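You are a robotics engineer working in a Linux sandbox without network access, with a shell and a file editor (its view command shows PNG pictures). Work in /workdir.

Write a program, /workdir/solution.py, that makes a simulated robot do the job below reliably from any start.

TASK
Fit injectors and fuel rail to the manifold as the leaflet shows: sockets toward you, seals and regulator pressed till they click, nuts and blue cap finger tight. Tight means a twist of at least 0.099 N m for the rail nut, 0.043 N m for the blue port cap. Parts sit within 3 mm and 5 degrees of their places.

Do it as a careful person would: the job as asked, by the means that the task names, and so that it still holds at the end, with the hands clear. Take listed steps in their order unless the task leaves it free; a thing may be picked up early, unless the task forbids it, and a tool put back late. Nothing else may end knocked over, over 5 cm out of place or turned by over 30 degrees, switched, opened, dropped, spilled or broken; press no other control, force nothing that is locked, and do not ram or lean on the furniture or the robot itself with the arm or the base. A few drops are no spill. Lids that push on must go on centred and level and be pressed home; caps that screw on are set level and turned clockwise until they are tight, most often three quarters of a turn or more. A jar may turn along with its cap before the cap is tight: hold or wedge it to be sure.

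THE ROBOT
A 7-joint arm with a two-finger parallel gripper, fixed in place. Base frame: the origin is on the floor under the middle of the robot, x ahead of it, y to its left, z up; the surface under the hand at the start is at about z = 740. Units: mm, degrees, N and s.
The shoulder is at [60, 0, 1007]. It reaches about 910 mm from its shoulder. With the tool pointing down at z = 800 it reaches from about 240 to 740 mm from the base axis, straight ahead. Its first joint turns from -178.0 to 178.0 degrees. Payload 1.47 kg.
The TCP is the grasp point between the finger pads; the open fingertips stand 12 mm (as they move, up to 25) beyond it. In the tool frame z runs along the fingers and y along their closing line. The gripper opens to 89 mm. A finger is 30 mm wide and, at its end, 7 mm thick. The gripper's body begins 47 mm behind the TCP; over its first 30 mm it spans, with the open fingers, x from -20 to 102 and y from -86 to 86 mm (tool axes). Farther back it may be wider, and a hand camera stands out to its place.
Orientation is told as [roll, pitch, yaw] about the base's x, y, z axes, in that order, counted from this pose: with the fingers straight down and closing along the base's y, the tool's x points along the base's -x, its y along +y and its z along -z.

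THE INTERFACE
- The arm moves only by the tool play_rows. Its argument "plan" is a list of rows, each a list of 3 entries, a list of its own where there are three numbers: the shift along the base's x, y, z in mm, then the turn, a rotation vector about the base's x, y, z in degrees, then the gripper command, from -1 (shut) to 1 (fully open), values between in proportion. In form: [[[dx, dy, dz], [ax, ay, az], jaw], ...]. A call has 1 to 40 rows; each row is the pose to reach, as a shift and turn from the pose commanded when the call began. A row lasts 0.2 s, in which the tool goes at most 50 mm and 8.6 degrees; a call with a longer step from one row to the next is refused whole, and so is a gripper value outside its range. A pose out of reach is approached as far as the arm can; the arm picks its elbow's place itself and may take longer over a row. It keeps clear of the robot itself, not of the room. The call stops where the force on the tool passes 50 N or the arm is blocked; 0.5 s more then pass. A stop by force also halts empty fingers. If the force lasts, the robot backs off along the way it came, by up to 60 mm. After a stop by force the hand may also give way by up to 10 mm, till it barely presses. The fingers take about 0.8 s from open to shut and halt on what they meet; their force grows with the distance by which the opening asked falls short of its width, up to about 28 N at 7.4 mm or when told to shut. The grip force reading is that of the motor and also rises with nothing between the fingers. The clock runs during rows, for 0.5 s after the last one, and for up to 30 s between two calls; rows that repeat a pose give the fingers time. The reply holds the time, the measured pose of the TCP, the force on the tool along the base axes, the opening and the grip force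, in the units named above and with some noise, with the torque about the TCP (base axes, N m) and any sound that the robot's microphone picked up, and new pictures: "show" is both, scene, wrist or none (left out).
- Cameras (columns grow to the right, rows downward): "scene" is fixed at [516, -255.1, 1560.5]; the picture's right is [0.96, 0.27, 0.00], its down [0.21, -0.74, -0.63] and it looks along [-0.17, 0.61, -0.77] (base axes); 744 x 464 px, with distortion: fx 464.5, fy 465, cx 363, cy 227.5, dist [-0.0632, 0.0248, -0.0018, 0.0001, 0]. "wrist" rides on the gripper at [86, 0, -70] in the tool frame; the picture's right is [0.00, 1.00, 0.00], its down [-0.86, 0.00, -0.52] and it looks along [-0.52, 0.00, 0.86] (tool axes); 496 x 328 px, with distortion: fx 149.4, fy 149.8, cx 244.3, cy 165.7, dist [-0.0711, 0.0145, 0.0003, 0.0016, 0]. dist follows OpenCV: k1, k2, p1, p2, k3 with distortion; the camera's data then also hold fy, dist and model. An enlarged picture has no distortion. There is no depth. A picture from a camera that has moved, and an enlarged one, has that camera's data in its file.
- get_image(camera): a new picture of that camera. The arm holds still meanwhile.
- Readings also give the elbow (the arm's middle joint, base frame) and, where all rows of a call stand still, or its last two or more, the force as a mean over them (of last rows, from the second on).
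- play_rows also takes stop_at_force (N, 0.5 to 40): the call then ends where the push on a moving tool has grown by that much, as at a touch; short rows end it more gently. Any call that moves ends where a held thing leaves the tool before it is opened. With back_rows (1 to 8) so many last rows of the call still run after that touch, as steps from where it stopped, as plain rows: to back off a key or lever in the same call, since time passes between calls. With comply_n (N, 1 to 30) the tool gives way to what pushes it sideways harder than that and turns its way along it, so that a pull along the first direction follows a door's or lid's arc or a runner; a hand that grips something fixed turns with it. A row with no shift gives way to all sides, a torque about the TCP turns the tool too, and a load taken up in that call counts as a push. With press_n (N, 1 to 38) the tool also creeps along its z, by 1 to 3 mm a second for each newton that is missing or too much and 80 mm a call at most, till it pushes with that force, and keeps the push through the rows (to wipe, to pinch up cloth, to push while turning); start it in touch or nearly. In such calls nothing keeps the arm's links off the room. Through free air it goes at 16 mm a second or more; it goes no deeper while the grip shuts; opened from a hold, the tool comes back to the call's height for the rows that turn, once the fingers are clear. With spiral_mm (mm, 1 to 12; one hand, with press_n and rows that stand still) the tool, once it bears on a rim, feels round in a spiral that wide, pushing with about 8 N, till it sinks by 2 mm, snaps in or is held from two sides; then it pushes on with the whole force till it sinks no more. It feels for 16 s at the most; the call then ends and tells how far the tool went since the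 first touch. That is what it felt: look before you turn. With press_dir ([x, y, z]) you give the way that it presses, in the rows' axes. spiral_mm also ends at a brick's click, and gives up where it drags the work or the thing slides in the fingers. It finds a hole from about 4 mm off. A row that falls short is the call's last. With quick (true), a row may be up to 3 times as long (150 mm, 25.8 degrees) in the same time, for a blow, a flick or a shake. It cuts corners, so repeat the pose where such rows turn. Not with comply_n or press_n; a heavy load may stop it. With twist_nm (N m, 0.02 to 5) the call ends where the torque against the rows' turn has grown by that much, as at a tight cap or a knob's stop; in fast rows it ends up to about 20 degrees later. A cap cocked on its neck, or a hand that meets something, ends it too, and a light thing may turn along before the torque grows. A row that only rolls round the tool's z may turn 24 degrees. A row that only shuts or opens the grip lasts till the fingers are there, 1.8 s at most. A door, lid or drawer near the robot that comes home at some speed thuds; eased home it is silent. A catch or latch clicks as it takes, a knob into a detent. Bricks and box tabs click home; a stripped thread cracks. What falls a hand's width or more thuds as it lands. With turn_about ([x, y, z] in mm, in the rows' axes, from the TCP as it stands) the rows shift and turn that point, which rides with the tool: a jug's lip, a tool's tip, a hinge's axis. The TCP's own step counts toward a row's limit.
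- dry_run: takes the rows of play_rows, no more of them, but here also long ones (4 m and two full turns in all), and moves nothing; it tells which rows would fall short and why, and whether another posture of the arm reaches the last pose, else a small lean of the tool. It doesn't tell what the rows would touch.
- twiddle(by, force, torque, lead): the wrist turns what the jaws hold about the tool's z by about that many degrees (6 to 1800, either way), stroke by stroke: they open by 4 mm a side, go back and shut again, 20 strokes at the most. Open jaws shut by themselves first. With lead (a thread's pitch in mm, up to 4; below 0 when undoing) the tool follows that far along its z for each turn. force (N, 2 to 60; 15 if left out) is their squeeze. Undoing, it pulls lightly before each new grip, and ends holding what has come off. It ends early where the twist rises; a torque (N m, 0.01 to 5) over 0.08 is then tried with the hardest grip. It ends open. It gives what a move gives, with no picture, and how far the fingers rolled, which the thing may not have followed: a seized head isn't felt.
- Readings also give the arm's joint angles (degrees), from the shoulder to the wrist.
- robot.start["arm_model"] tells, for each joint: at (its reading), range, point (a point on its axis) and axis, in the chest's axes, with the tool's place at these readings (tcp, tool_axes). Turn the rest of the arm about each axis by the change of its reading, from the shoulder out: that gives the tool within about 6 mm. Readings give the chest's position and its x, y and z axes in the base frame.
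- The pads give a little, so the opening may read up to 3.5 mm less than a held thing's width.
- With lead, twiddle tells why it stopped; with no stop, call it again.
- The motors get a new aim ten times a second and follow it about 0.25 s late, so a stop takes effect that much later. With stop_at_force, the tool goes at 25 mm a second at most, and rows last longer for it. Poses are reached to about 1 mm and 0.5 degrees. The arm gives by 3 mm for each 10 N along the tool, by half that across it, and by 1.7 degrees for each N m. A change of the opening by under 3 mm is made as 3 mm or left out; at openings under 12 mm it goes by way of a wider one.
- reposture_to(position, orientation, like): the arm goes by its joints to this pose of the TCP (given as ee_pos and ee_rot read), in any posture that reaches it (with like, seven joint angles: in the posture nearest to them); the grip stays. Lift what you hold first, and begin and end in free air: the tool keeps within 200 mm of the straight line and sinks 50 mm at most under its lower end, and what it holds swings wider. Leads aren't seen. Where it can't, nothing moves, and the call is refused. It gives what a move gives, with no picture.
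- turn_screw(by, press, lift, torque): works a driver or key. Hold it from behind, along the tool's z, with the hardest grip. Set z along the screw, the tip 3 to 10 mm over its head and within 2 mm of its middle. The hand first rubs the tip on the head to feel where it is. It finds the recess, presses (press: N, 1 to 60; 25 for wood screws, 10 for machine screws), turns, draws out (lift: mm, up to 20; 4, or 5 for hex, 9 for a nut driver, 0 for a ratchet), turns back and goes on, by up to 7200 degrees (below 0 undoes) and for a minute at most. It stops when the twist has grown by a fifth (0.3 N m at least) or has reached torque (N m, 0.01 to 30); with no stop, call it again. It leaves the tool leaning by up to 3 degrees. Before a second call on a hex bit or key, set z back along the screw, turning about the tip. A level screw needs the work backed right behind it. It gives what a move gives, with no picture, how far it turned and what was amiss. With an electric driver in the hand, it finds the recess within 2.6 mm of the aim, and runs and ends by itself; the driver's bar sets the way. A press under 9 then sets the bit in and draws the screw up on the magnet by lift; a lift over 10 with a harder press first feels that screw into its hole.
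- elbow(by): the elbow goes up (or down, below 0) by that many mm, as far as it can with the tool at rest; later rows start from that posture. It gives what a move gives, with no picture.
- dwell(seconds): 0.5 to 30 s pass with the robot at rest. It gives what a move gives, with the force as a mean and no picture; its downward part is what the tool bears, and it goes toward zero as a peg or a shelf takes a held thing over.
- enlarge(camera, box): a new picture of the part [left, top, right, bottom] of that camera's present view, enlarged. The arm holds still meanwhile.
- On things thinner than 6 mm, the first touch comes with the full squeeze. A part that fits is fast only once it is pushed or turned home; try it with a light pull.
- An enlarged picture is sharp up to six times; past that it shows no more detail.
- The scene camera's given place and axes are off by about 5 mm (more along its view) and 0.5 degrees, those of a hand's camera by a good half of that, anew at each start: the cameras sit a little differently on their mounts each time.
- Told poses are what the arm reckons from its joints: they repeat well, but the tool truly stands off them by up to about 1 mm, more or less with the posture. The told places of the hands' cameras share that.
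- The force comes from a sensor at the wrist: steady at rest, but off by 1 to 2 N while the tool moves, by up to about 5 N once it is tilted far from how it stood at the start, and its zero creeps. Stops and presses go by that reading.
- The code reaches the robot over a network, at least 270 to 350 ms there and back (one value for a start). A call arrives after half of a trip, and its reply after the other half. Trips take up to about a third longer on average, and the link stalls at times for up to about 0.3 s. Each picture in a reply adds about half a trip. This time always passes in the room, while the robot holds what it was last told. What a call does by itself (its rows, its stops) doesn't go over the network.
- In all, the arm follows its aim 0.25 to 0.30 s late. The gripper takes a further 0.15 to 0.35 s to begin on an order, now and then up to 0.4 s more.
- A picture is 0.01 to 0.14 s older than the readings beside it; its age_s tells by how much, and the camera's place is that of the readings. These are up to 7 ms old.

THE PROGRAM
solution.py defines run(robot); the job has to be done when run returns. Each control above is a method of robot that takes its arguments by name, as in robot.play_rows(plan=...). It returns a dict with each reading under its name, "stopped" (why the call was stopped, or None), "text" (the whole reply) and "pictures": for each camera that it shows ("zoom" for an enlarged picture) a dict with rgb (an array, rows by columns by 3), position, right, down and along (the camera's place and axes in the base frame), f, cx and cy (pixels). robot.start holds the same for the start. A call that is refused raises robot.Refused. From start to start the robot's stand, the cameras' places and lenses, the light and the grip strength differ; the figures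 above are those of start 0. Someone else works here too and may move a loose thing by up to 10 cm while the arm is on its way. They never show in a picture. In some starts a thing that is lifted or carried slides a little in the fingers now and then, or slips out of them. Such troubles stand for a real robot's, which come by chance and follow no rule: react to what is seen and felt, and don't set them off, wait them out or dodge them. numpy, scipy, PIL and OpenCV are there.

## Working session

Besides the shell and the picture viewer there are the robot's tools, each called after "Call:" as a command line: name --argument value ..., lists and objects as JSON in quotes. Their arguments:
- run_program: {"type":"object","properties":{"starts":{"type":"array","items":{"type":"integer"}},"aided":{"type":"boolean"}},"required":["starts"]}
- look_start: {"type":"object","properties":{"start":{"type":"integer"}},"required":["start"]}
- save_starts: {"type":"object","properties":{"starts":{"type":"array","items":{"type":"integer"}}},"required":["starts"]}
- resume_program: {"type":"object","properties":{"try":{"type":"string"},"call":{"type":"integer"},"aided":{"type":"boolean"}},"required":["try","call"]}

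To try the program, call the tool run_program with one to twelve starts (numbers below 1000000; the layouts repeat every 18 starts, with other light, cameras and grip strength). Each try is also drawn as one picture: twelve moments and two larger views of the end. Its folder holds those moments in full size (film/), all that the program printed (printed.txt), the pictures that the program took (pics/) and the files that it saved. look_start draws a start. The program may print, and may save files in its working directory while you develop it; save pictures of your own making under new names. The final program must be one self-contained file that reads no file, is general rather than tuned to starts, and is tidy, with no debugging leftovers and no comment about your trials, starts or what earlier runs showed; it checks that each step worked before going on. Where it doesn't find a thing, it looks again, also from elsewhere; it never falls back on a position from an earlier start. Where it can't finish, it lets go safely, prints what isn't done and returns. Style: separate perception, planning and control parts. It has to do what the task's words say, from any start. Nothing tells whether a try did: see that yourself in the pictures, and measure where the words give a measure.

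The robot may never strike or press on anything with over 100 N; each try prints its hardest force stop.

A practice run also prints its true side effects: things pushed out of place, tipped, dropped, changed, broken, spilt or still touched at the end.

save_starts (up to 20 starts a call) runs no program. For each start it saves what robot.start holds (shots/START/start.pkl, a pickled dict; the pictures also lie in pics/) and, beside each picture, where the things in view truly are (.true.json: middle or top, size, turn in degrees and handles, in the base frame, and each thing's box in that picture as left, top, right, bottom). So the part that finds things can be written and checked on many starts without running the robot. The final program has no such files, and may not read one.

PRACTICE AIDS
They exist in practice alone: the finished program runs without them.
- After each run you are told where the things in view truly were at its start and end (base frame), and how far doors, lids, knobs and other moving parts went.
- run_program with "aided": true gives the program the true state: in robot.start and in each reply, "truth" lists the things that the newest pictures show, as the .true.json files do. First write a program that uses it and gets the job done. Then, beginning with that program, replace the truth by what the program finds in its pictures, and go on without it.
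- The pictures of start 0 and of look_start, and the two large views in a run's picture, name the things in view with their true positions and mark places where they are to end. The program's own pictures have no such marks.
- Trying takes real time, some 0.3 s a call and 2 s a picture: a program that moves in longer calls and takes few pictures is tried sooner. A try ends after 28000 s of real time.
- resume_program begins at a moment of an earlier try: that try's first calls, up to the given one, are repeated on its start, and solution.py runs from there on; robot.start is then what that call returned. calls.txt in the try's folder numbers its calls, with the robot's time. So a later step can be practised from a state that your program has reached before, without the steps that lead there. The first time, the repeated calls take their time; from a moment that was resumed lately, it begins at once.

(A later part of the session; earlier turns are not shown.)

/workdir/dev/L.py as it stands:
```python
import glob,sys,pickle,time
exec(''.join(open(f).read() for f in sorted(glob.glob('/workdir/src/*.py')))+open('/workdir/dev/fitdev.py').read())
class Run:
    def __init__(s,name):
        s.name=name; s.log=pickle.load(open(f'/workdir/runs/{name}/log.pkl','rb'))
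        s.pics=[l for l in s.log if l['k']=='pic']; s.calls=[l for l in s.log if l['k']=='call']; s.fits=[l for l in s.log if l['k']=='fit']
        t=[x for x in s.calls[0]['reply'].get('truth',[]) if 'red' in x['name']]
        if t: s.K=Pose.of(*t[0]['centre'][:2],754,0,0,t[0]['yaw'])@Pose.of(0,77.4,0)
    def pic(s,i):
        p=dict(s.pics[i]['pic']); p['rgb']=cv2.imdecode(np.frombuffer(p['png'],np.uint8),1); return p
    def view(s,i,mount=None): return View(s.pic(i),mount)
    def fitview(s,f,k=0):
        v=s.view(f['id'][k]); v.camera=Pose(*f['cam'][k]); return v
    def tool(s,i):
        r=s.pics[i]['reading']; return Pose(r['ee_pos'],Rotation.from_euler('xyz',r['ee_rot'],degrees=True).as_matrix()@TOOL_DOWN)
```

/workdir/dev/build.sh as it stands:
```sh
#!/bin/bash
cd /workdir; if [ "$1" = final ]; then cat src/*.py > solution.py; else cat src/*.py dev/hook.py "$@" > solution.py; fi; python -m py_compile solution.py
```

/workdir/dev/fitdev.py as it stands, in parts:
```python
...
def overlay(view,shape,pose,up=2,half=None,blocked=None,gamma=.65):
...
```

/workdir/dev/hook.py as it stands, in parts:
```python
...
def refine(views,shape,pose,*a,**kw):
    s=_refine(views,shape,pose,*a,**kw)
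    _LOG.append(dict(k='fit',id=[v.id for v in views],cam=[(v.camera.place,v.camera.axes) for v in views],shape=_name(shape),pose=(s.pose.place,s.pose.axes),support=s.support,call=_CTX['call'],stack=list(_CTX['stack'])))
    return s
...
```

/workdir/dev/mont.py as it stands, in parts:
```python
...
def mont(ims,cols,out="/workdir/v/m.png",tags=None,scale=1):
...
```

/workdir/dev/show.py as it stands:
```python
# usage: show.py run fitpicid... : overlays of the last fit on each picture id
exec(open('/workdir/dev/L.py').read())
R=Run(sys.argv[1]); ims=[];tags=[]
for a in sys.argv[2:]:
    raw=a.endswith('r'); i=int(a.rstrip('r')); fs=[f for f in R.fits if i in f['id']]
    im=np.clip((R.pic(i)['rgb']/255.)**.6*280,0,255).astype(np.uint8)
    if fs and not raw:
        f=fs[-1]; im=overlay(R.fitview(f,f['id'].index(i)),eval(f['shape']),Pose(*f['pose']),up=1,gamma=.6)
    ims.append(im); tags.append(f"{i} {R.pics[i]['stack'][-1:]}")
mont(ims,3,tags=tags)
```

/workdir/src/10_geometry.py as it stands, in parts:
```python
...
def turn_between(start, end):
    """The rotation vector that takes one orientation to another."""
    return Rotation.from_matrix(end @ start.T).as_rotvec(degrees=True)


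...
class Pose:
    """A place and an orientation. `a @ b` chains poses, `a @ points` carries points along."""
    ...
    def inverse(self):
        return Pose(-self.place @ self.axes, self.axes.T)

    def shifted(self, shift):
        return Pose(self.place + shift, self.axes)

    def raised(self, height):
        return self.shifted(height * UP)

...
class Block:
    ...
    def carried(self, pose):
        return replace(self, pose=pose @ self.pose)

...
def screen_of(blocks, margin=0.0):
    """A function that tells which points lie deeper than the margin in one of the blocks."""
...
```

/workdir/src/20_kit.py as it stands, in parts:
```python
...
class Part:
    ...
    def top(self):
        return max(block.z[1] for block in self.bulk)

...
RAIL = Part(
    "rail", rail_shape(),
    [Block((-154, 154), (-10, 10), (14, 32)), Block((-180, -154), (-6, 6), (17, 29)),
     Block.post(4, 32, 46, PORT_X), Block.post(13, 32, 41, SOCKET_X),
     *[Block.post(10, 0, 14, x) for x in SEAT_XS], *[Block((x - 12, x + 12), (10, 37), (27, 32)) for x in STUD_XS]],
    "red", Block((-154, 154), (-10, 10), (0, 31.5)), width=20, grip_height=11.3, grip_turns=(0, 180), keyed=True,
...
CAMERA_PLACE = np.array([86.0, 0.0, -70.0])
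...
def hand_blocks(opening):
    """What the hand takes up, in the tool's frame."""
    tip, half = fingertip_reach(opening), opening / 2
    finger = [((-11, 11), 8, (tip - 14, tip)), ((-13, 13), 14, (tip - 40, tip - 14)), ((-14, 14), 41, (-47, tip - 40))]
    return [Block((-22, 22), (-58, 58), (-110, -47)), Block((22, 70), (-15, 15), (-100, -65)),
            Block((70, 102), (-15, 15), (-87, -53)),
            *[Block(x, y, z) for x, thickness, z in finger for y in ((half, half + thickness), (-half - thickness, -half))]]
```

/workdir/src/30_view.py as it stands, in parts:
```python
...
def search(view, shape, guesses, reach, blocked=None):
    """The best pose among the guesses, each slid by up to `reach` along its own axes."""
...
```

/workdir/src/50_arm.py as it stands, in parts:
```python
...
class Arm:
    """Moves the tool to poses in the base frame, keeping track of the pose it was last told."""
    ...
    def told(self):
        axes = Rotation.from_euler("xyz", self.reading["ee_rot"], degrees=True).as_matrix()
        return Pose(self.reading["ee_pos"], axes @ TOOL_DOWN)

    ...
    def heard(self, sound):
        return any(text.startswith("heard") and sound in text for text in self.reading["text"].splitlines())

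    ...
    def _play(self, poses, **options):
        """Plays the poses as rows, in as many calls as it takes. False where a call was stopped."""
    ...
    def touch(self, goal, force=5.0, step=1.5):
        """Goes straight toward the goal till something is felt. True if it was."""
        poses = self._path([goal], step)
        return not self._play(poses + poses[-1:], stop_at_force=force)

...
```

Call:
run_program --starts '[1,3,5,7,8,9]' --aided true

```text
start 1: the program ran to its end; ended at 832 s after 536 calls; force stops 0; side effects: none; picture: runs/018_start1/film.png
truly, at the start (base frame, mm): yellow injector middle [466.0, 136.0, 790.0], turned -106.0 degrees; yellow injector middle [514.0, 122.0, 790.0], turned -106.0 degrees; yellow injector middle [562.0, 108.0, 790.0], turned -106.0 degrees; yellow injector middle [610.0, 94.0, 790.0], turned -106.0 degrees; rail spacer middle [438.0, -344.0, 769.0], turned -106.0 degrees; rail spacer middle [486.0, -358.0, 769.0], turned -106.0 degrees; red fuel rail middle [371.0, -112.0, 777.0], turned -106.0 degrees; black injector seal middle [456.0, 79.0, 760.0], turned -106.0 degrees; black injector seal middle [504.0, 65.0, 760.0], turned -106.0 degrees; black injector seal middle [552.0, 51.0, 760.0], turned -106.0 degrees; black injector seal middle [601.0, 38.0, 760.0], turned -106.0 degrees; rail nut middle [342.0, -319.0, 759.0], turned -106.0 degrees; rail nut middle [390.0, -332.0, 759.0], turned -106.0 degrees; pressure regulator middle [447.0, -406.0, 780.0], turned -106.0 degrees; blue port cap middle [361.0, -377.0, 761.0], turned -106.0 degrees; inlet manifold middle [476.0, -142.0, 830.0], turned -106.0 degrees
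truly, at the end (base frame, mm): yellow injector middle [466.0, 136.0, 790.0], turned -106.0 degrees; yellow injector middle [514.0, 122.0, 790.0], turned -106.0 degrees; yellow injector middle [562.0, 108.0, 790.0], turned -106.0 degrees; yellow injector middle [610.0, 94.0, 790.0], turned -106.0 degrees; rail spacer middle [438.0, -344.0, 769.0], turned -106.0 degrees; rail spacer middle [486.0, -358.0, 769.0], turned -106.0 degrees; red fuel rail middle [371.0, -112.0, 777.0], turned -106.0 degrees; black injector seal middle [481.0, -13.0, 819.0], turned 161.0 degrees; black injector seal middle [504.0, 65.0, 760.0], turned -106.0 degrees; black injector seal middle [552.0, 52.0, 760.0], turned -106.0 degrees; black injector seal middle [600.0, 38.0, 760.0], turned -106.0 degrees; rail nut middle [342.0, -319.0, 759.0], turned -106.0 degrees; rail nut middle [390.0, -332.0, 759.0], turned -106.0 degrees; pressure regulator middle [447.0, -406.0, 780.0], turned -106.0 degrees; blue port cap middle [361.0, -377.0, 761.0], turned -106.0 degrees; inlet manifold middle [476.0, -142.0, 830.0], turned -106.0 degrees
A S15/-1.2 S17/-1.6 S18/-1.6 S19/-1.3 S20/-1.4 S20/-1.5 S19/-1.5 S22/-1.3 S17/-1.3 S18/-1.8 S18/-1.9 S17/-1.4 S18/-1.6 S17/-1.5 S16/-1.5 S18/-1.5
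B S19/-1.2 S18/-1.4 S20/-1.1 S19/-1.3 S17/-1.4 S13/-1.4 S16/-1.5 S20/-1.3 S19/-1.1 S18/-1.3 S17/-1.1 S16/-1.6 S16/-1.4 S17/-1.6 S19/-1.5 S19/-1.3

start 3: the program ran to its end; ended at 985 s after 635 calls; force stops 0; side effects: none; picture: runs/018_start3/film.png
truly, at the start (base frame, mm): yellow injector middle [333.0, 525.0, 790.0], turned -61.0 degrees; yellow injector middle [377.0, 549.0, 790.0], turned -61.0 degrees; yellow injector middle [421.0, 574.0, 790.0], turned -61.0 degrees; yellow injector middle [465.0, 598.0, 790.0], turned -61.0 degrees; rail spacer middle [653.0, 166.0, 769.0], turned -61.0 degrees; rail spacer middle [697.0, 190.0, 769.0], turned -61.0 degrees; red fuel rail middle [441.0, 283.0, 777.0], turned -61.0 degrees; black injector seal middle [367.0, 479.0, 760.0], turned -61.0 degrees; black injector seal middle [411.0, 503.0, 760.0], turned -61.0 degrees; black injector seal middle [454.0, 527.0, 760.0], turned -61.0 degrees; black injector seal middle [498.0, 551.0, 760.0], turned -61.0 degrees; rail nut middle [567.0, 116.0, 759.0], turned -61.0 degrees; rail nut middle [611.0, 140.0, 759.0], turned -61.0 degrees; pressure regulator middle [703.0, 128.0, 780.0], turned -61.0 degrees; blue port cap middle [622.0, 88.0, 761.0], turned -61.0 degrees; inlet manifold middle [537.0, 336.0, 830.0], turned -61.0 degrees
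truly, at the end (base frame, mm): yellow injector middle [333.0, 525.0, 790.0], turned -61.0 degrees; yellow injector middle [377.0, 549.0, 790.0], turned -61.0 degrees; yellow injector middle [421.0, 574.0, 790.0], turned -61.0 degrees; yellow injector middle [465.0, 598.0, 790.0], turned -61.0 degrees; rail spacer middle [653.0, 166.0, 769.0], turned -61.0 degrees; rail spacer middle [697.0, 190.0, 769.0], turned -61.0 degrees; red fuel rail middle [441.0, 283.0, 777.0], turned -61.0 degrees; black injector seal middle [449.0, 432.0, 819.0], turned -150.0 degrees; black injector seal middle [411.0, 503.0, 760.0], turned -61.0 degrees; black injector seal middle [454.0, 527.0, 760.0], turned -61.0 degrees; black injector seal middle [498.0, 551.0, 760.0], turned -61.0 degrees; rail nut middle [567.0, 116.0, 759.0], turned -61.0 degrees; rail nut middle [611.0, 140.0, 759.0], turned -61.0 degrees; pressure regulator middle [703.0, 128.0, 780.0], turned -61.0 degrees; blue port cap middle [622.0, 88.0, 761.0], turned -61.0 degrees; inlet manifold middle [537.0, 336.0, 830.0], turned -61.0 degrees
A S21/-1.3 S23/-1.5 S22/-1.3 S20/-1.5 S21/-1.7 S21/-1.6 S21/-1.5 S19/-1.4 S22/-1.6 S21/-1.4 S21/-1.5 S22/-1.6 S19/-1.5 S23/-1.7 S19/-1.4 S20/-1.4
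B S17/-1.3 S21/-1.5 S19/-1.5 S19/-1.5 S19/-1.5 S18/-1.3 S20/-1.5 S19/-1.6 S20/-1.5 S18/-1.1 S21/-1.8 S18/-1.5 S19/-1.6 S22/-1.4 S21/-1.7 S19/-1.7

start 5: the program ran to its end; ended at 1087 s after 712 calls; force stops 0; side effects: none; picture: runs/018_start5/film.png
truly, at the start (base frame, mm): yellow injector middle [234.0, 575.0, 790.0], turned -61.0 degrees; yellow injector middle [277.0, 599.0, 790.0], turned -61.0 degrees; yellow injector middle [321.0, 624.0, 790.0], turned -61.0 degrees; yellow injector middle [365.0, 648.0, 790.0], turned -61.0 degrees; rail spacer middle [554.0, 216.0, 769.0], turned -61.0 degrees; rail spacer middle [597.0, 240.0, 769.0], turned -61.0 degrees; red fuel rail middle [342.0, 333.0, 777.0], turned -61.0 degrees; black injector seal middle [267.0, 529.0, 760.0], turned -61.0 degrees; black injector seal middle [311.0, 553.0, 760.0], turned -61.0 degrees; black injector seal middle [354.0, 577.0, 760.0], turned -61.0 degrees; black injector seal middle [398.0, 601.0, 760.0], turned -61.0 degrees; rail nut middle [467.0, 166.0, 759.0], turned -61.0 degrees; rail nut middle [511.0, 190.0, 759.0], turned -61.0 degrees; pressure regulator middle [603.0, 178.0, 780.0], turned -61.0 degrees; blue port cap middle [522.0, 138.0, 761.0], turned -61.0 degrees; inlet manifold middle [437.0, 386.0, 830.0], turned -61.0 degrees
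truly, at the end (base frame, mm): yellow injector middle [234.0, 576.0, 790.0], turned -61.0 degrees; yellow injector middle [278.0, 600.0, 790.0], turned -61.0 degrees; yellow injector middle [322.0, 624.0, 790.0], turned -61.0 degrees; yellow injector middle [365.0, 648.0, 790.0], turned -61.0 degrees; rail spacer middle [554.0, 217.0, 769.0], turned -61.0 degrees; rail spacer middle [597.0, 241.0, 769.0], turned -61.0 degrees; red fuel rail middle [342.0, 334.0, 777.0], turned -61.0 degrees; black injector seal middle [349.0, 483.0, 819.0], turned -166.0 degrees; black injector seal middle [311.0, 553.0, 760.0], turned -61.0 degrees; black injector seal middle [355.0, 578.0, 760.0], turned -61.0 degrees; black injector seal middle [399.0, 602.0, 760.0], turned -61.0 degrees; rail nut middle [467.0, 167.0, 759.0], turned -61.0 degrees; rail nut middle [511.0, 191.0, 759.0], turned -61.0 degrees; pressure regulator middle [603.0, 179.0, 780.0], turned -61.0 degrees; blue port cap middle [522.0, 139.0, 761.0], turned -61.0 degrees; inlet manifold middle [437.0, 387.0, 830.0], turned -61.0 degrees
A S27/-1.4 S27/-1.4 S27/-1.4 S28/-1.6 S28/-1.3 S28/-1.8 S27/-1.4 S29/-1.5 S27/-1.6 S27/-1.4 S26/-1.6 S27/-1.3 S29/-1.8 S30/-1.8 S29/-1.4 S28/-1.5
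B n42/-3.3 n39/-3.5 n39/-4.1 n41/-3.3 n41/-3.6 n40/-3.7 n40/-3.1 n39/-3.7 n38/-3.9 n40/-4.0 n38/-3.3 n39/-2.8 n42/-3.7 n40/-4.1 n40/-3.5 n39/-3.8

start 7: the program ran to its end; ended at 786 s after 489 calls; force stops 0; side effects: none; picture: runs/018_start7/film.png
truly, at the start (base frame, mm): yellow injector middle [233.0, 475.0, 790.0], turned -61.0 degrees; yellow injector middle [277.0, 499.0, 790.0], turned -61.0 degrees; yellow injector middle [321.0, 524.0, 790.0], turned -61.0 degrees; yellow injector middle [365.0, 548.0, 790.0], turned -61.0 degrees; rail spacer middle [553.0, 116.0, 769.0], turned -61.0 degrees; rail spacer middle [597.0, 140.0, 769.0], turned -61.0 degrees; red fuel rail middle [342.0, 233.0, 777.0], turned -61.0 degrees; black injector seal middle [267.0, 429.0, 760.0], turned -61.0 degrees; black injector seal middle [311.0, 453.0, 760.0], turned -61.0 degrees; black injector seal middle [354.0, 477.0, 760.0], turned -61.0 degrees; black injector seal middle [398.0, 501.0, 760.0], turned -61.0 degrees; rail nut middle [467.0, 66.0, 759.0], turned -61.0 degrees; rail nut middle [511.0, 90.0, 759.0], turned -61.0 degrees; pressure regulator middle [603.0, 78.0, 780.0], turned -61.0 degrees; blue port cap middle [522.0, 38.0, 761.0], turned -61.0 degrees; inlet manifold middle [437.0, 286.0, 830.0], turned -61.0 degrees
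truly, at the end (base frame, mm): yellow injector middle [234.0, 475.0, 790.0], turned -61.0 degrees; yellow injector middle [277.0, 500.0, 790.0], turned -61.0 degrees; yellow injector middle [321.0, 524.0, 790.0], turned -61.0 degrees; yellow injector middle [365.0, 548.0, 790.0], turned -61.0 degrees; rail spacer middle [554.0, 116.0, 769.0], turned -61.0 degrees; rail spacer middle [597.0, 140.0, 769.0], turned -61.0 degrees; red fuel rail middle [342.0, 234.0, 777.0], turned -61.0 degrees; black injector seal middle [350.0, 382.0, 819.0], turned -165.0 degrees; black injector seal middle [311.0, 453.0, 760.0], turned -61.0 degrees; black injector seal middle [355.0, 477.0, 760.0], turned -61.0 degrees; black injector seal middle [398.0, 501.0, 760.0], turned -61.0 degrees; rail nut middle [467.0, 66.0, 759.0], turned -61.0 degrees; rail nut middle [511.0, 90.0, 759.0], turned -61.0 degrees; pressure regulator middle [603.0, 78.0, 780.0], turned -61.0 degrees; blue port cap middle [522.0, 38.0, 761.0], turned -61.0 degrees; inlet manifold middle [437.0, 286.0, 830.0], turned -61.0 degrees
A S10/-1.5 S5/-1.5 S8/-1.3 S8/-1.1 S6/-1.3 S10/-1.3 S10/-1.5 S10/-1.2 S10/-1.3 S9/-0.8 S10/-1.6 S10/-1.5 S9/-1.1 S10/-1.5 S9/-1.5 S9/-1.6
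B S10/-1.2 S8/-1.1 S10/-1.2 S9/-1.5 S10/-1.4 S8/-1.6 S11/-2.3 S6/-2.1 S11/-1.2 S9/-1.6 S9/-2.4 S8/-2.0 S9/-2.1 S11/-1.1 S9/-1.1 S11/-1.9

start 8: the program ran to its end; ended at 991 s after 629 calls; force stops 1, the hardest at 75 N; side effects: none; picture: runs/018_start8/film.png
truly, at the start (base frame, mm): yellow injector middle [466.0, 136.0, 790.0], turned -106.0 degrees; yellow injector middle [514.0, 122.0, 790.0], turned -106.0 degrees; yellow injector middle [562.0, 108.0, 790.0], turned -106.0 degrees; yellow injector middle [610.0, 94.0, 790.0], turned -106.0 degrees; rail spacer middle [438.0, -344.0, 769.0], turned -106.0 degrees; rail spacer middle [486.0, -358.0, 769.0], turned -106.0 degrees; red fuel rail middle [371.0, -112.0, 777.0], turned -106.0 degrees; black injector seal middle [456.0, 79.0, 760.0], turned -106.0 degrees; black injector seal middle [504.0, 65.0, 760.0], turned -106.0 degrees; black injector seal middle [552.0, 51.0, 760.0], turned -106.0 degrees; black injector seal middle [601.0, 37.0, 760.0], turned -106.0 degrees; rail nut middle [342.0, -319.0, 759.0], turned -106.0 degrees; rail nut middle [390.0, -333.0, 759.0], turned -106.0 degrees; pressure regulator middle [446.0, -406.0, 780.0], turned -106.0 degrees; blue port cap middle [361.0, -377.0, 761.0], turned -106.0 degrees
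truly, at the end (base frame, mm): yellow injector middle [467.0, 136.0, 790.0], turned -106.0 degrees; yellow injector middle [515.0, 122.0, 790.0], turned -106.0 degrees; yellow injector middle [563.0, 108.0, 790.0], turned -106.0 degrees; yellow injector middle [611.0, 94.0, 790.0], turned -106.0 degrees; rail spacer middle [439.0, -344.0, 769.0], turned -106.0 degrees; rail spacer middle [487.0, -358.0, 769.0], turned -106.0 degrees; red fuel rail middle [372.0, -112.0, 777.0], turned -106.0 degrees; black injector seal middle [483.0, -12.0, 819.0], turned 154.0 degrees; black injector seal middle [505.0, 65.0, 760.0], turned -106.0 degrees; black injector seal middle [553.0, 51.0, 760.0], turned -106.0 degrees; black injector seal middle [601.0, 37.0, 760.0], turned -106.0 degrees; rail nut middle [342.0, -319.0, 759.0], turned -106.0 degrees; rail nut middle [390.0, -333.0, 759.0], turned -106.0 degrees; pressure regulator middle [447.0, -406.0, 780.0], turned -106.0 degrees; blue port cap middle [361.0, -377.0, 761.0], turned -106.0 degrees; inlet manifold middle [477.0, -142.0, 830.0], turned -106.0 degrees
A S27/-1.5 S26/-1.6 S28/-1.3 S25/-1.3 S29/-1.6 S27/-1.6 S29/-1.4 S26/-1.8 S29/-1.4 S29/-1.3 S30/-1.6 S30/-1.6 S27/-1.7 S27/-1.5 S27/-1.3 S26/-1.2
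B n40/-2.7 n40/-2.8 n39/-2.7 n39/-3.3 n40/-3.3 n43/-2.7 n41/-3.5 n0/-0.8!14+ n41/-3.7 n40/-3.7 n25/-2.8!75 n41/-3.6 n38/-2.7 n40/-3.1 n42/-2.8 n25/-2.8!14+

start 9: the program ran to its end; ended at 850 s after 543 calls; force stops 0; side effects: none; picture: runs/018_start9/film.png
truly, at the start (base frame, mm): yellow injector middle [333.0, 475.0, 790.0], turned -61.0 degrees; yellow injector middle [377.0, 499.0, 790.0], turned -61.0 degrees; yellow injector middle [421.0, 524.0, 790.0], turned -61.0 degrees; yellow injector middle [465.0, 548.0, 790.0], turned -61.0 degrees; rail spacer middle [653.0, 116.0, 769.0], turned -61.0 degrees; rail spacer middle [697.0, 140.0, 769.0], turned -61.0 degrees; red fuel rail middle [441.0, 233.0, 777.0], turned -61.0 degrees; black injector seal middle [367.0, 429.0, 760.0], turned -61.0 degrees; black injector seal middle [411.0, 453.0, 760.0], turned -61.0 degrees; black injector seal middle [454.0, 477.0, 760.0], turned -61.0 degrees; black injector seal middle [498.0, 501.0, 760.0], turned -61.0 degrees; rail nut middle [567.0, 66.0, 759.0], turned -61.0 degrees; rail nut middle [611.0, 90.0, 759.0], turned -61.0 degrees; pressure regulator middle [703.0, 78.0, 780.0], turned -61.0 degrees; blue port cap middle [622.0, 38.0, 761.0], turned -61.0 degrees; inlet manifold middle [537.0, 286.0, 830.0], turned -61.0 degrees
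truly, at the end (base frame, mm): yellow injector middle [334.0, 476.0, 790.0], turned -61.0 degrees; yellow injector middle [377.0, 500.0, 790.0], turned -61.0 degrees; yellow injector middle [421.0, 524.0, 790.0], turned -61.0 degrees; yellow injector middle [465.0, 548.0, 790.0], turned -61.0 degrees; rail spacer middle [654.0, 116.0, 769.0], turned -61.0 degrees; rail spacer middle [697.0, 141.0, 769.0], turned -61.0 degrees; red fuel rail middle [442.0, 234.0, 777.0], turned -61.0 degrees; black injector seal middle [450.0, 381.0, 819.0], turned -164.0 degrees; black injector seal middle [411.0, 453.0, 760.0], turned -61.0 degrees; black injector seal middle [455.0, 477.0, 760.0], turned -61.0 degrees; black injector seal middle [498.0, 501.0, 760.0], turned -61.0 degrees; rail nut middle [567.0, 66.0, 759.0], turned -61.0 degrees; rail nut middle [611.0, 91.0, 759.0], turned -61.0 degrees; pressure regulator middle [703.0, 79.0, 780.0], turned -61.0 degrees; blue port cap middle [622.0, 39.0, 761.0], turned -61.0 degrees; inlet manifold middle [537.0, 286.0, 830.0], turned -61.0 degrees
A S11/-1.4 S12/-1.3 n42/-0.4 S12/-1.4 n39/-0.4 S11/-1.4 n39/-0.4 S12/-1.3 S12/-1.6 S12/-1.5 S13/-1.5 S12/-1.4 S12/-1.4 S12/-1.3 S12/-1.8 S13/-1.2
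B S13/-1.3 S12/-1.3 S13/-1.2 S11/-2.3 S13/-1.2 S13/-1.2 S10/-2.6 S9/-2.0 S9/-2.0 S0/0.0 S5/-2.1 S12/-1.7 S13/-1.8 S5/-1.8 S13/-2.0 S14/-1.5
```

```bash
cd /workdir
cat > dev/x3.py <<'E'

def _run(robot):
    arm=Arm(robot); arm.asked_opening=0; top=arm.told
    def see(tag):
        r=robot.get_image(camera='wrist'); robot.enlarge(camera='wrist',box=[200,110,290,170])
        print(tag,[(t['centre'],t['size']) for t in r['truth'] if 'seal' in t['name']])
    see('hover')
    arm.touch(top.raised(-9)); see('touched'); zero=arm.force
    for i in range(12):
        force=arm.force-zero
        shift=arm.GIVE_ACROSS*force; shift[2]=-3.5
        free=arm._play([arm.aim.shifted(shift)]*3,stop_at_force=14)
        print(arm.told.place-top.place,arm.force,arm.heard('snap'),arm.reading['stopped'])
        if not free or arm.heard('snap'): break
    see('pressed')
E
dev/build.sh dev/x3.py
```

```text
(no output)
```

Call:
resume_program --try "016_start7" --call 121 --aided true

```text
start 7: the program ran to its end; ended at 267 s after 10 calls; force stops 0; side effects: injector seal is still touched; picture: runs/019_start7/film.png
truly, at the start (base frame, mm): yellow injector middle [233.0, 475.0, 790.0], turned -61.0 degrees; yellow injector middle [277.0, 499.0, 790.0], turned -61.0 degrees; yellow injector middle [321.0, 524.0, 790.0], turned -61.0 degrees; yellow injector middle [365.0, 548.0, 790.0], turned -61.0 degrees; rail spacer middle [553.0, 116.0, 769.0], turned -61.0 degrees; rail spacer middle [597.0, 140.0, 769.0], turned -61.0 degrees; red fuel rail middle [342.0, 233.0, 777.0], turned -61.0 degrees; black injector seal middle [267.0, 429.0, 760.0], turned -61.0 degrees; black injector seal middle [311.0, 453.0, 760.0], turned -61.0 degrees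; black injector seal middle [354.0, 477.0, 760.0], turned -61.0 degrees; black injector seal middle [398.0, 501.0, 760.0], turned -61.0 degrees; rail nut middle [467.0, 66.0, 759.0], turned -61.0 degrees; rail nut middle [511.0, 90.0, 759.0], turned -61.0 degrees; pressure regulator middle [603.0, 78.0, 780.0], turned -61.0 degrees; blue port cap middle [522.0, 38.0, 761.0], turned -61.0 degrees; inlet manifold middle [437.0, 286.0, 830.0], turned -61.0 degrees
truly, at the end (base frame, mm): yellow injector middle [234.0, 475.0, 790.0], turned -61.0 degrees; yellow injector middle [277.0, 499.0, 790.0], turned -61.0 degrees; yellow injector middle [321.0, 524.0, 790.0], turned -61.0 degrees; yellow injector middle [365.0, 548.0, 790.0], turned -61.0 degrees; rail spacer middle [554.0, 116.0, 769.0], turned -61.0 degrees; rail spacer middle [597.0, 140.0, 769.0], turned -61.0 degrees; red fuel rail middle [342.0, 233.0, 777.0], turned -61.0 degrees; black injector seal middle [350.0, 382.0, 818.0], turned -151.0 degrees; black injector seal middle [390.0, 308.0, 818.0], turned -141.0 degrees; black injector seal middle [431.0, 235.0, 818.0], turned -164.0 degrees; black injector seal middle [398.0, 501.0, 760.0], turned -61.0 degrees; rail nut middle [467.0, 66.0, 759.0], turned -61.0 degrees; rail nut middle [511.0, 90.0, 759.0], turned -61.0 degrees; pressure regulator middle [603.0, 78.0, 780.0], turned -61.0 degrees; blue port cap middle [522.0, 38.0, 761.0], turned -61.0 degrees; inlet manifold middle [437.0, 286.0, 830.0], turned -61.0 degrees
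hover [([350.0, 382.0, 818.0], [22.0, 22.0, 12.0]), ([390.0, 308.0, 818.0], [22.0, 22.0, 12.0]), ([431.0, 235.0, 819.0], [22.0, 22.0, 12.0]), ([398.0, 501.0, 760.0], [22.0, 22.0, 12.0])]
touched [([350.0, 382.0, 818.0], [22.0, 22.0, 12.0]), ([390.0, 308.0, 818.0], [22.0, 22.0, 12.0]), ([431.0, 235.0, 819.0], [22.0, 22.0, 12.0]), ([398.0, 501.0, 760.0], [22.0, 22.0, 12.0])]
[ 1.4  1.  -4.6] [-0.62 -0.27  5.56] False None
[ 1.7  1.3 -4.8] [-2.42 -1.8  12.86] False None
[ 1.6  1.1 -6.1] [-4.18 -2.21 17.93] True None
pressed [([350.0, 382.0, 818.0], [22.0, 22.0, 12.0]), ([390.0, 308.0, 818.0], [22.0, 22.0, 12.0]), ([431.0, 235.0, 818.0], [22.0, 22.0, 12.0]), ([398.0, 501.0, 760.0], [22.0, 22.0, 12.0])]
```

```bash
cd /workdir; grep -E "look_at_load|check_load|set_in|RAISED" runs/016_start2/trace.txt | cut -c1-170 | tail -42
```

```text
[203 425s] set_in (injector 2,P[-42.14   0.46  54.09]h-0.0l0.0) RAISED Mishap injector 2 does not go in: [ 0.07  0.35 -0.54]
[206 428s]   look_at_load (P[-0.44  0.   60.61]h90.2l0.1) -> S(P[-0.91  0.5  60.69]h90.2l0.4,0.59,#59)
[206 428s]  check_load () -> ([-0.48  0.5   0.09],[ 0.   -0.28  0.  ],20.50)
[208 434s] set_in (injector 2,P[-42.14   0.46  54.09]h-0.0l0.0) RAISED Mishap injector 2 does not go in: [ 0.07 -0.01 -0.39]
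[211 438s]   look_at_load (P[-0.44  0.   60.61]h90.2l0.1) -> S(P[-0.82  0.5  60.67]h90.2l0.3,0.56,#60)
[211 438s]  check_load () -> ([-0.38  0.5   0.06],[ 0.   -0.23  0.  ],20.50)
[213 444s] set_in (injector 2,P[-42.14   0.46  54.09]h-0.0l0.0) -> [-0.29  0.14 -0.29]
[233 482s]   look_at_load (P[-0.3   0.   60.87]h89.9l0.1) -> S(P[-0.92  0.54 60.94]h89.9l0.3,0.57,#67)
[233 482s]  check_load () -> ([-0.62  0.54  0.07],[-0.   -0.25 -0.  ],20.50)
[235 488s] set_in (injector 3,P[42.1   0.4  54.09]h-0.0l0.0) -> [ 0.16  0.28 -0.56]
[255 528s]   look_at_load (P[ 0.34  0.   60.47]h89.9l0.1) -> S(P[-0.14  0.35 60.59]h89.9l0.2,0.53,#74)
[255 528s]  check_load () -> ([-0.48  0.35  0.12],[-0.   -0.17 -0.  ],20.50)
[257 534s] set_in (injector 4,P[125.95   0.13  53.8 ]h-0.0l0.0) -> [0.21 0.36 0.68]
[278 579s]   look_at_load (P[ 0.04  0.   39.45]h90.1l0.0) -> S(P[-1.23  0.56 40.09]h90.1l0.3,0.67,#81)
[278 579s]  check_load () -> ([-1.27  0.56  0.64],[ 0.   -0.34  0.  ],17.50)
[280 588s] set_in (spacer 1,P[-83.95  26.43 105.86]h-0.0l0.0) -> [0.03 0.24 0.05]
[300 629s]   look_at_load (P[ 0.21  0.   39.14]h89.9l0.0) -> S(P[-0.15  0.47 39.23]h89.9l0.2,0.65,#88)
[300 629s]  check_load () -> ([-0.36  0.47  0.09],[-0.   -0.24  0.  ],17.10)
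[302 638s] set_in (spacer 2,P[ 83.98  26.16 105.54]h-0.0l0.0) RAISED Mishap spacer 2 does not go in: [0.56 0.52 0.23]
[305 642s]   look_at_load (P[ 0.21  0.   39.14]h89.9l0.0) -> S(P[-0.11  0.47 39.24]h89.9l0.3,0.63,#89)
[305 642s]  check_load () -> ([-0.32  0.47  0.1 ],[-0.   -0.27  0.  ],17.10)
[307 651s] set_in (spacer 2,P[ 83.98  26.16 105.54]h-0.0l0.0) -> [0.76 0.42 0.33]
[332 702s]   look_at_load (P[-0.42  0.   36.05]h-179.8l0.1) -> S(P[-0.93  0.38 29.89]h-179.7l10.6,0.33,#98)
[332 702s]  check_load () -> ([-0.5   0.38 -6.16],[  0.04 -10.65   0.02],20.10)
[334 708s] set_in (rail,P[ -0.     0.42 108.86]h-0.0l0.0) -> [ 0.01 -0.27  0.19]
[353 751s] pick_up (nut 1) RAISED Mishap the fingers missed the nut
[370 796s]   look_at_load (P[-0.2   0.   28.42]h89.8l0.2) -> S(P[ 1.26  0.46 27.54]h89.8l2.2,0.66,#110)
[370 796s]  check_load () -> ([ 1.46  0.46 -0.88],[ 0.01  2.05 -0.  ],13.30)
[372 800s] set_in (nut 1,P[-83.8   26.48 140.9 ]h-0.0l0.0) -> [0.52 0.64 0.94]
[399 1009s]   look_at_load (P[ 0.36  0.   28.45]h90.1l0.2) -> S(P[ 1.58  0.53 27.47]h90.1l2.4,0.70,#117)
[399 1009s]  check_load () -> ([ 1.22  0.53 -0.98],[-0.   2.2  0. ],12.90)
[401 1013s] set_in (nut 2,P[ 84.03  26.33 140.84]h-0.0l0.0) -> [0.64 0.38 1.1 ]
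[418 1195s] pick_up (regulator) RAISED Mishap no regulator is found
[436 1240s]   look_at_load (P[ 0.03  0.   46.46]h90.3l0.2) -> S(P[ 0.04  0.57 46.38]h90.3l0.1,0.80,#127)
[436 1240s]  check_load () -> ([ 0.02  0.57 -0.08],[-0.    0.07 -0.  ],36.10)
[438 1245s] set_in (regulator,P[136.15   0.05 141.87]h-0.0l0.0) RAISED Mishap regulator does not go in: [0.15 0.67 0.37]
[441 1249s]   look_at_load (P[ 0.03  0.   46.46]h90.3l0.2) -> S(P[ 0.08  0.56 46.4 ]h90.3l0.1,0.81,#128)
[441 1249s]  check_load () -> ([ 0.06  0.56 -0.06],[-0.    0.13 -0.  ],36.10)
[443 1253s] set_in (regulator,P[136.15   0.05 141.87]h-0.0l0.0) RAISED Mishap regulator does not go in: [-0.05  0.47  4.57]
[446 1257s]   look_at_load (P[ 0.03  0.   46.46]h90.3l0.2) -> S(P[-0.05  0.51 46.32]h90.3l0.2,0.79,#129)
[446 1257s]  check_load () -> ([-0.08  0.51 -0.14],[-0.    0.04 -0.  ],36.10)
[448 1261s] set_in (regulator,P[136.15   0.05 141.87]h-0.0l0.0) RAISED Mishap regulator does not go in: [-0.47  0.15  3.57]
```

```bash
cd /workdir; python dev/show.py 016_start2 98 98r 110 110r 127 81 59 23 23r
```

```text
(no output)
```

View /workdir/v/m.png

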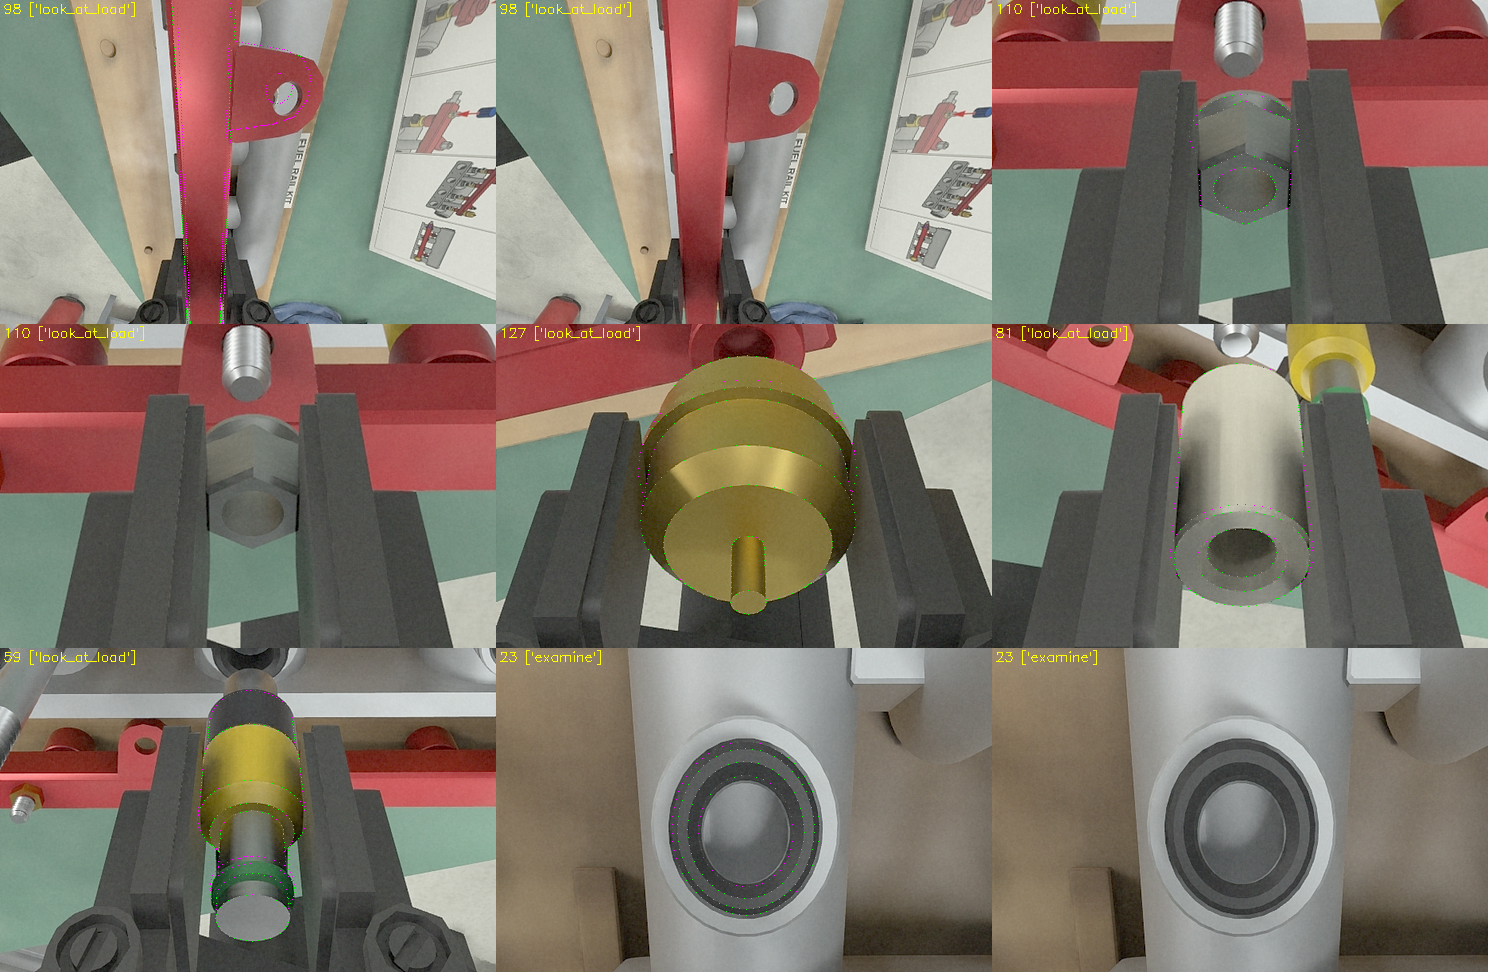

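```bash
cd /workdir; cat > dev/inhand.py <<'E'
import re,sys
for name in sys.argv[1:]:
    out=[];last=None
    L=open(f'/workdir/runs/{name}/trace.txt').read().split('\n')
    for i,l in enumerate(L):
        m=re.search(r'pick_up \((\w+ ?\w*)\) ->',l)
        if m: last=m.group(1)
        m=re.search(r'check_load \(\) -> \(\[(.*?)\],\[(.*?)\],([\d.]+)',l)
        if m and last:
            p=[float(x) for x in m.group(1).split()]; t=[float(x) for x in m.group(2).split()]
            pic=re.search(r'([\d.]+),#(\d+)',L[i-1])
            out.append(f"{last[:3]}#{pic.group(2)}({p[0]:.1f},{p[1]:.1f},{p[2]:.1f}|{t[1]:.0f}|w{float(m.group(3)):.1f} s{pic.group(1)})"); last=None
    print(name,*out)
E
python dev/inhand.py 016_start{0,1,2,3,5,6,7,8,9}; for s in 0 1 2 3 4 5 6 7 8 9; do tail -1 runs/016_start$s/printed.txt; done
```

```text
016_start0 sea#23(-3.4,-0.3,4.1|-2|w18.8 s0.41) sea#36(-1.0,-0.1,1.1|-0|w18.8 s0.36) sea#43(-2.7,-0.3,2.6|-1|w19.2 s0.41)
016_start1 sea#23(0.1,0.0,0.3|0|w20.8 s0.67) sea#30(-0.2,0.1,0.6|-0|w21.3 s0.72) sea#37(0.0,0.1,0.3|0|w21.3 s0.66) sea#44(0.0,0.2,-0.0|0|w21.9 s0.79) inj#61(0.1,0.1,-0.6|-0|w20.5 s0.58) inj#69(-0.5,0.3,0.4|-0|w20.5 s0.54)
016_start2 sea#22(0.7,0.4,0.2|0|w21.3 s0.65) sea#29(0.4,0.7,-0.1|0|w22.0 s0.79) sea#36(1.0,0.4,-0.1|0|w22.0 s0.71) sea#43(0.2,0.5,0.5|-0|w21.7 s0.71) inj#50(-0.8,0.5,0.0|-0|w20.5 s0.56) inj#57(-0.6,0.5,-0.0|-0|w20.5 s0.56) inj#67(-0.6,0.5,0.1|-0|w20.5 s0.57) inj#74(-0.5,0.3,0.1|-0|w20.5 s0.53) spa#81(-1.3,0.6,0.6|-0|w17.5 s0.67) spa#88(-0.4,0.5,0.1|-0|w17.1 s0.65) rai#98(-0.5,0.4,-6.2|-11|w20.1 s0.33) nut#110(1.5,0.5,-0.9|2|w13.3 s0.66) nut#117(1.2,0.5,-1.0|2|w12.9 s0.70) reg#127(0.0,0.6,-0.1|0|w36.1 s0.80)
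016_start3 sea#22(0.0,-0.1,-0.7|0|w20.7 s0.70) sea#29(-0.8,-0.8,0.2|-0|w21.2 s0.75) sea#36(-0.9,-0.0,0.1|-0|w21.2 s0.71) sea#43(0.1,-0.9,0.3|0|w21.2 s0.68) inj#50(-0.2,-0.2,0.8|-0|w20.4 s0.56)
016_start5 sea#23(-0.6,0.1,0.6|0|w20.6 s0.64) sea#30(-0.1,0.1,-0.1|0|w22.0 s0.79) sea#37(-0.5,0.0,0.8|0|w21.3 s0.68) sea#44(-0.8,0.0,-0.0|-0|w21.7 s0.70) inj#51(-0.0,0.0,0.2|0|w20.3 s0.59)
016_start6 sea#22(0.1,0.1,0.7|0|w20.4 s0.66) sea#29(0.4,0.1,0.4|0|w22.1 s0.75) sea#36(0.2,0.1,-0.2|0|w22.1 s0.67) sea#43(-0.2,0.3,0.6|0|w21.2 s0.59)
016_start7 sea#23(-0.0,0.2,0.2|0|w21.3 s0.60) sea#30(0.1,0.1,1.0|-0|w22.1 s0.75) sea#38(0.2,0.1,0.5|0|w22.1 s0.67) sea#45(0.1,0.2,0.3|-0|w22.1 s0.70) inj#52(0.2,-0.1,-0.1|0|w20.3 s0.58) inj#62(-0.1,0.1,0.7|0|w20.3 s0.55) inj#69(-0.5,0.1,0.3|-0|w20.3 s0.56) inj#76(0.9,0.0,2.4|1|w20.3 s0.56) spa#84(-0.9,0.1,0.6|-0|w17.9 s0.63)
016_start8 sea#23(0.0,0.4,0.3|0|w20.8 s0.65) sea#30(0.1,0.2,0.6|-0|w21.1 s0.76) sea#37(0.1,0.2,2.1|0|w21.1 s0.68) sea#44(-0.2,0.5,0.6|-0|w21.1 s0.74) inj#51(1.0,0.1,3.2|2|w20.5 s0.59) inj#58(-0.3,0.3,-0.1|-0|w20.5 s0.55) inj#65(-0.2,0.4,0.1|0|w20.5 s0.54) inj#72(-0.2,0.3,1.0|0|w20.5 s0.58)
016_start9 sea#23(-0.3,0.1,0.3|0|w20.8 s0.64) sea#30(-0.3,-0.3,0.1|0|w19.2 s0.38) sea#37(-0.3,0.0,0.5|-0|w21.2 s0.59) sea#44(-0.4,0.2,0.3|-0|w21.2 s0.68) inj#51(-0.2,0.1,0.9|0|w20.4 s0.59) inj#58(0.1,0.1,-0.1|0|w20.8 s0.53) inj#66(0.1,0.2,0.2|0|w20.4 s0.54) inj#73(0.0,0.2,0.4|0|w20.4 s0.55) spa#80(-0.4,0.2,0.4|-0|w18.0 s0.63) spa#87(0.4,0.2,-0.2|-0|w17.2 s0.57)
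Not done: seal 3 does not click
Not done: no injector is found
Not done: regulator does not go in: [-0.47  0.15  3.57]
Not done: injector 1 does not go in: [-0.05  0.1  -0.99]
Not done: the seat is not seen clearly enough to calibrate the camera
Not done: injector 1 does not go in: [ 0.45  0.15 -0.06]
Not done: seal 4 is not felt in its place
Not done: spacer 1 does not go in: [ 0.27  0.59 -0.61]
Not done: injector 4 does not go in: [ 0.38 -0.1  13.12]
Not done: spacer 2 does not go in: [-0.21 -0.19 43.52]
```

```bash
cd /workdir; cat > dev/t1.py <<'E'
exec(open('/workdir/dev/L.py').read())
R=Run('016_start2'); f=[f for f in R.fits if 98 in f['id']][-1]; v=R.fitview(f)
tool=R.tool(98); off=v.told.place-tool@CAMERA_PLACE; tool=tool.shifted(off)
guess=Pose((-0.42,0.4,36.05),np.diag([-1.,1,-1]))
print(np.round((tool.inverse()@Pose(*f['pose'])).axes,2))
p=tool@guess
s=refine([v],RAIL.shape,p,(2,1,2,0,2,0),screen_of([b.carried(tool) for b in hand_blocks(21)])); print((tool.inverse()@s.pose).place,turn_between(guess.axes,(tool.inverse()@s.pose).axes),s.support)
mont([overlay(v,RAIL.shape,p,up=3)[:,400:1150],overlay(v,RAIL.shape,s.pose,up=3)[:,400:1150]],2)
E
python dev/t1.py
```

```text
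[[-0.98 -0.    0.18]
 [-0.    1.   -0.  ]
 [-0.18 -0.   -0.98]]
[-0.35  0.45 34.34] [-0.   -2.58 -0.  ] 0.5071428571428571
```

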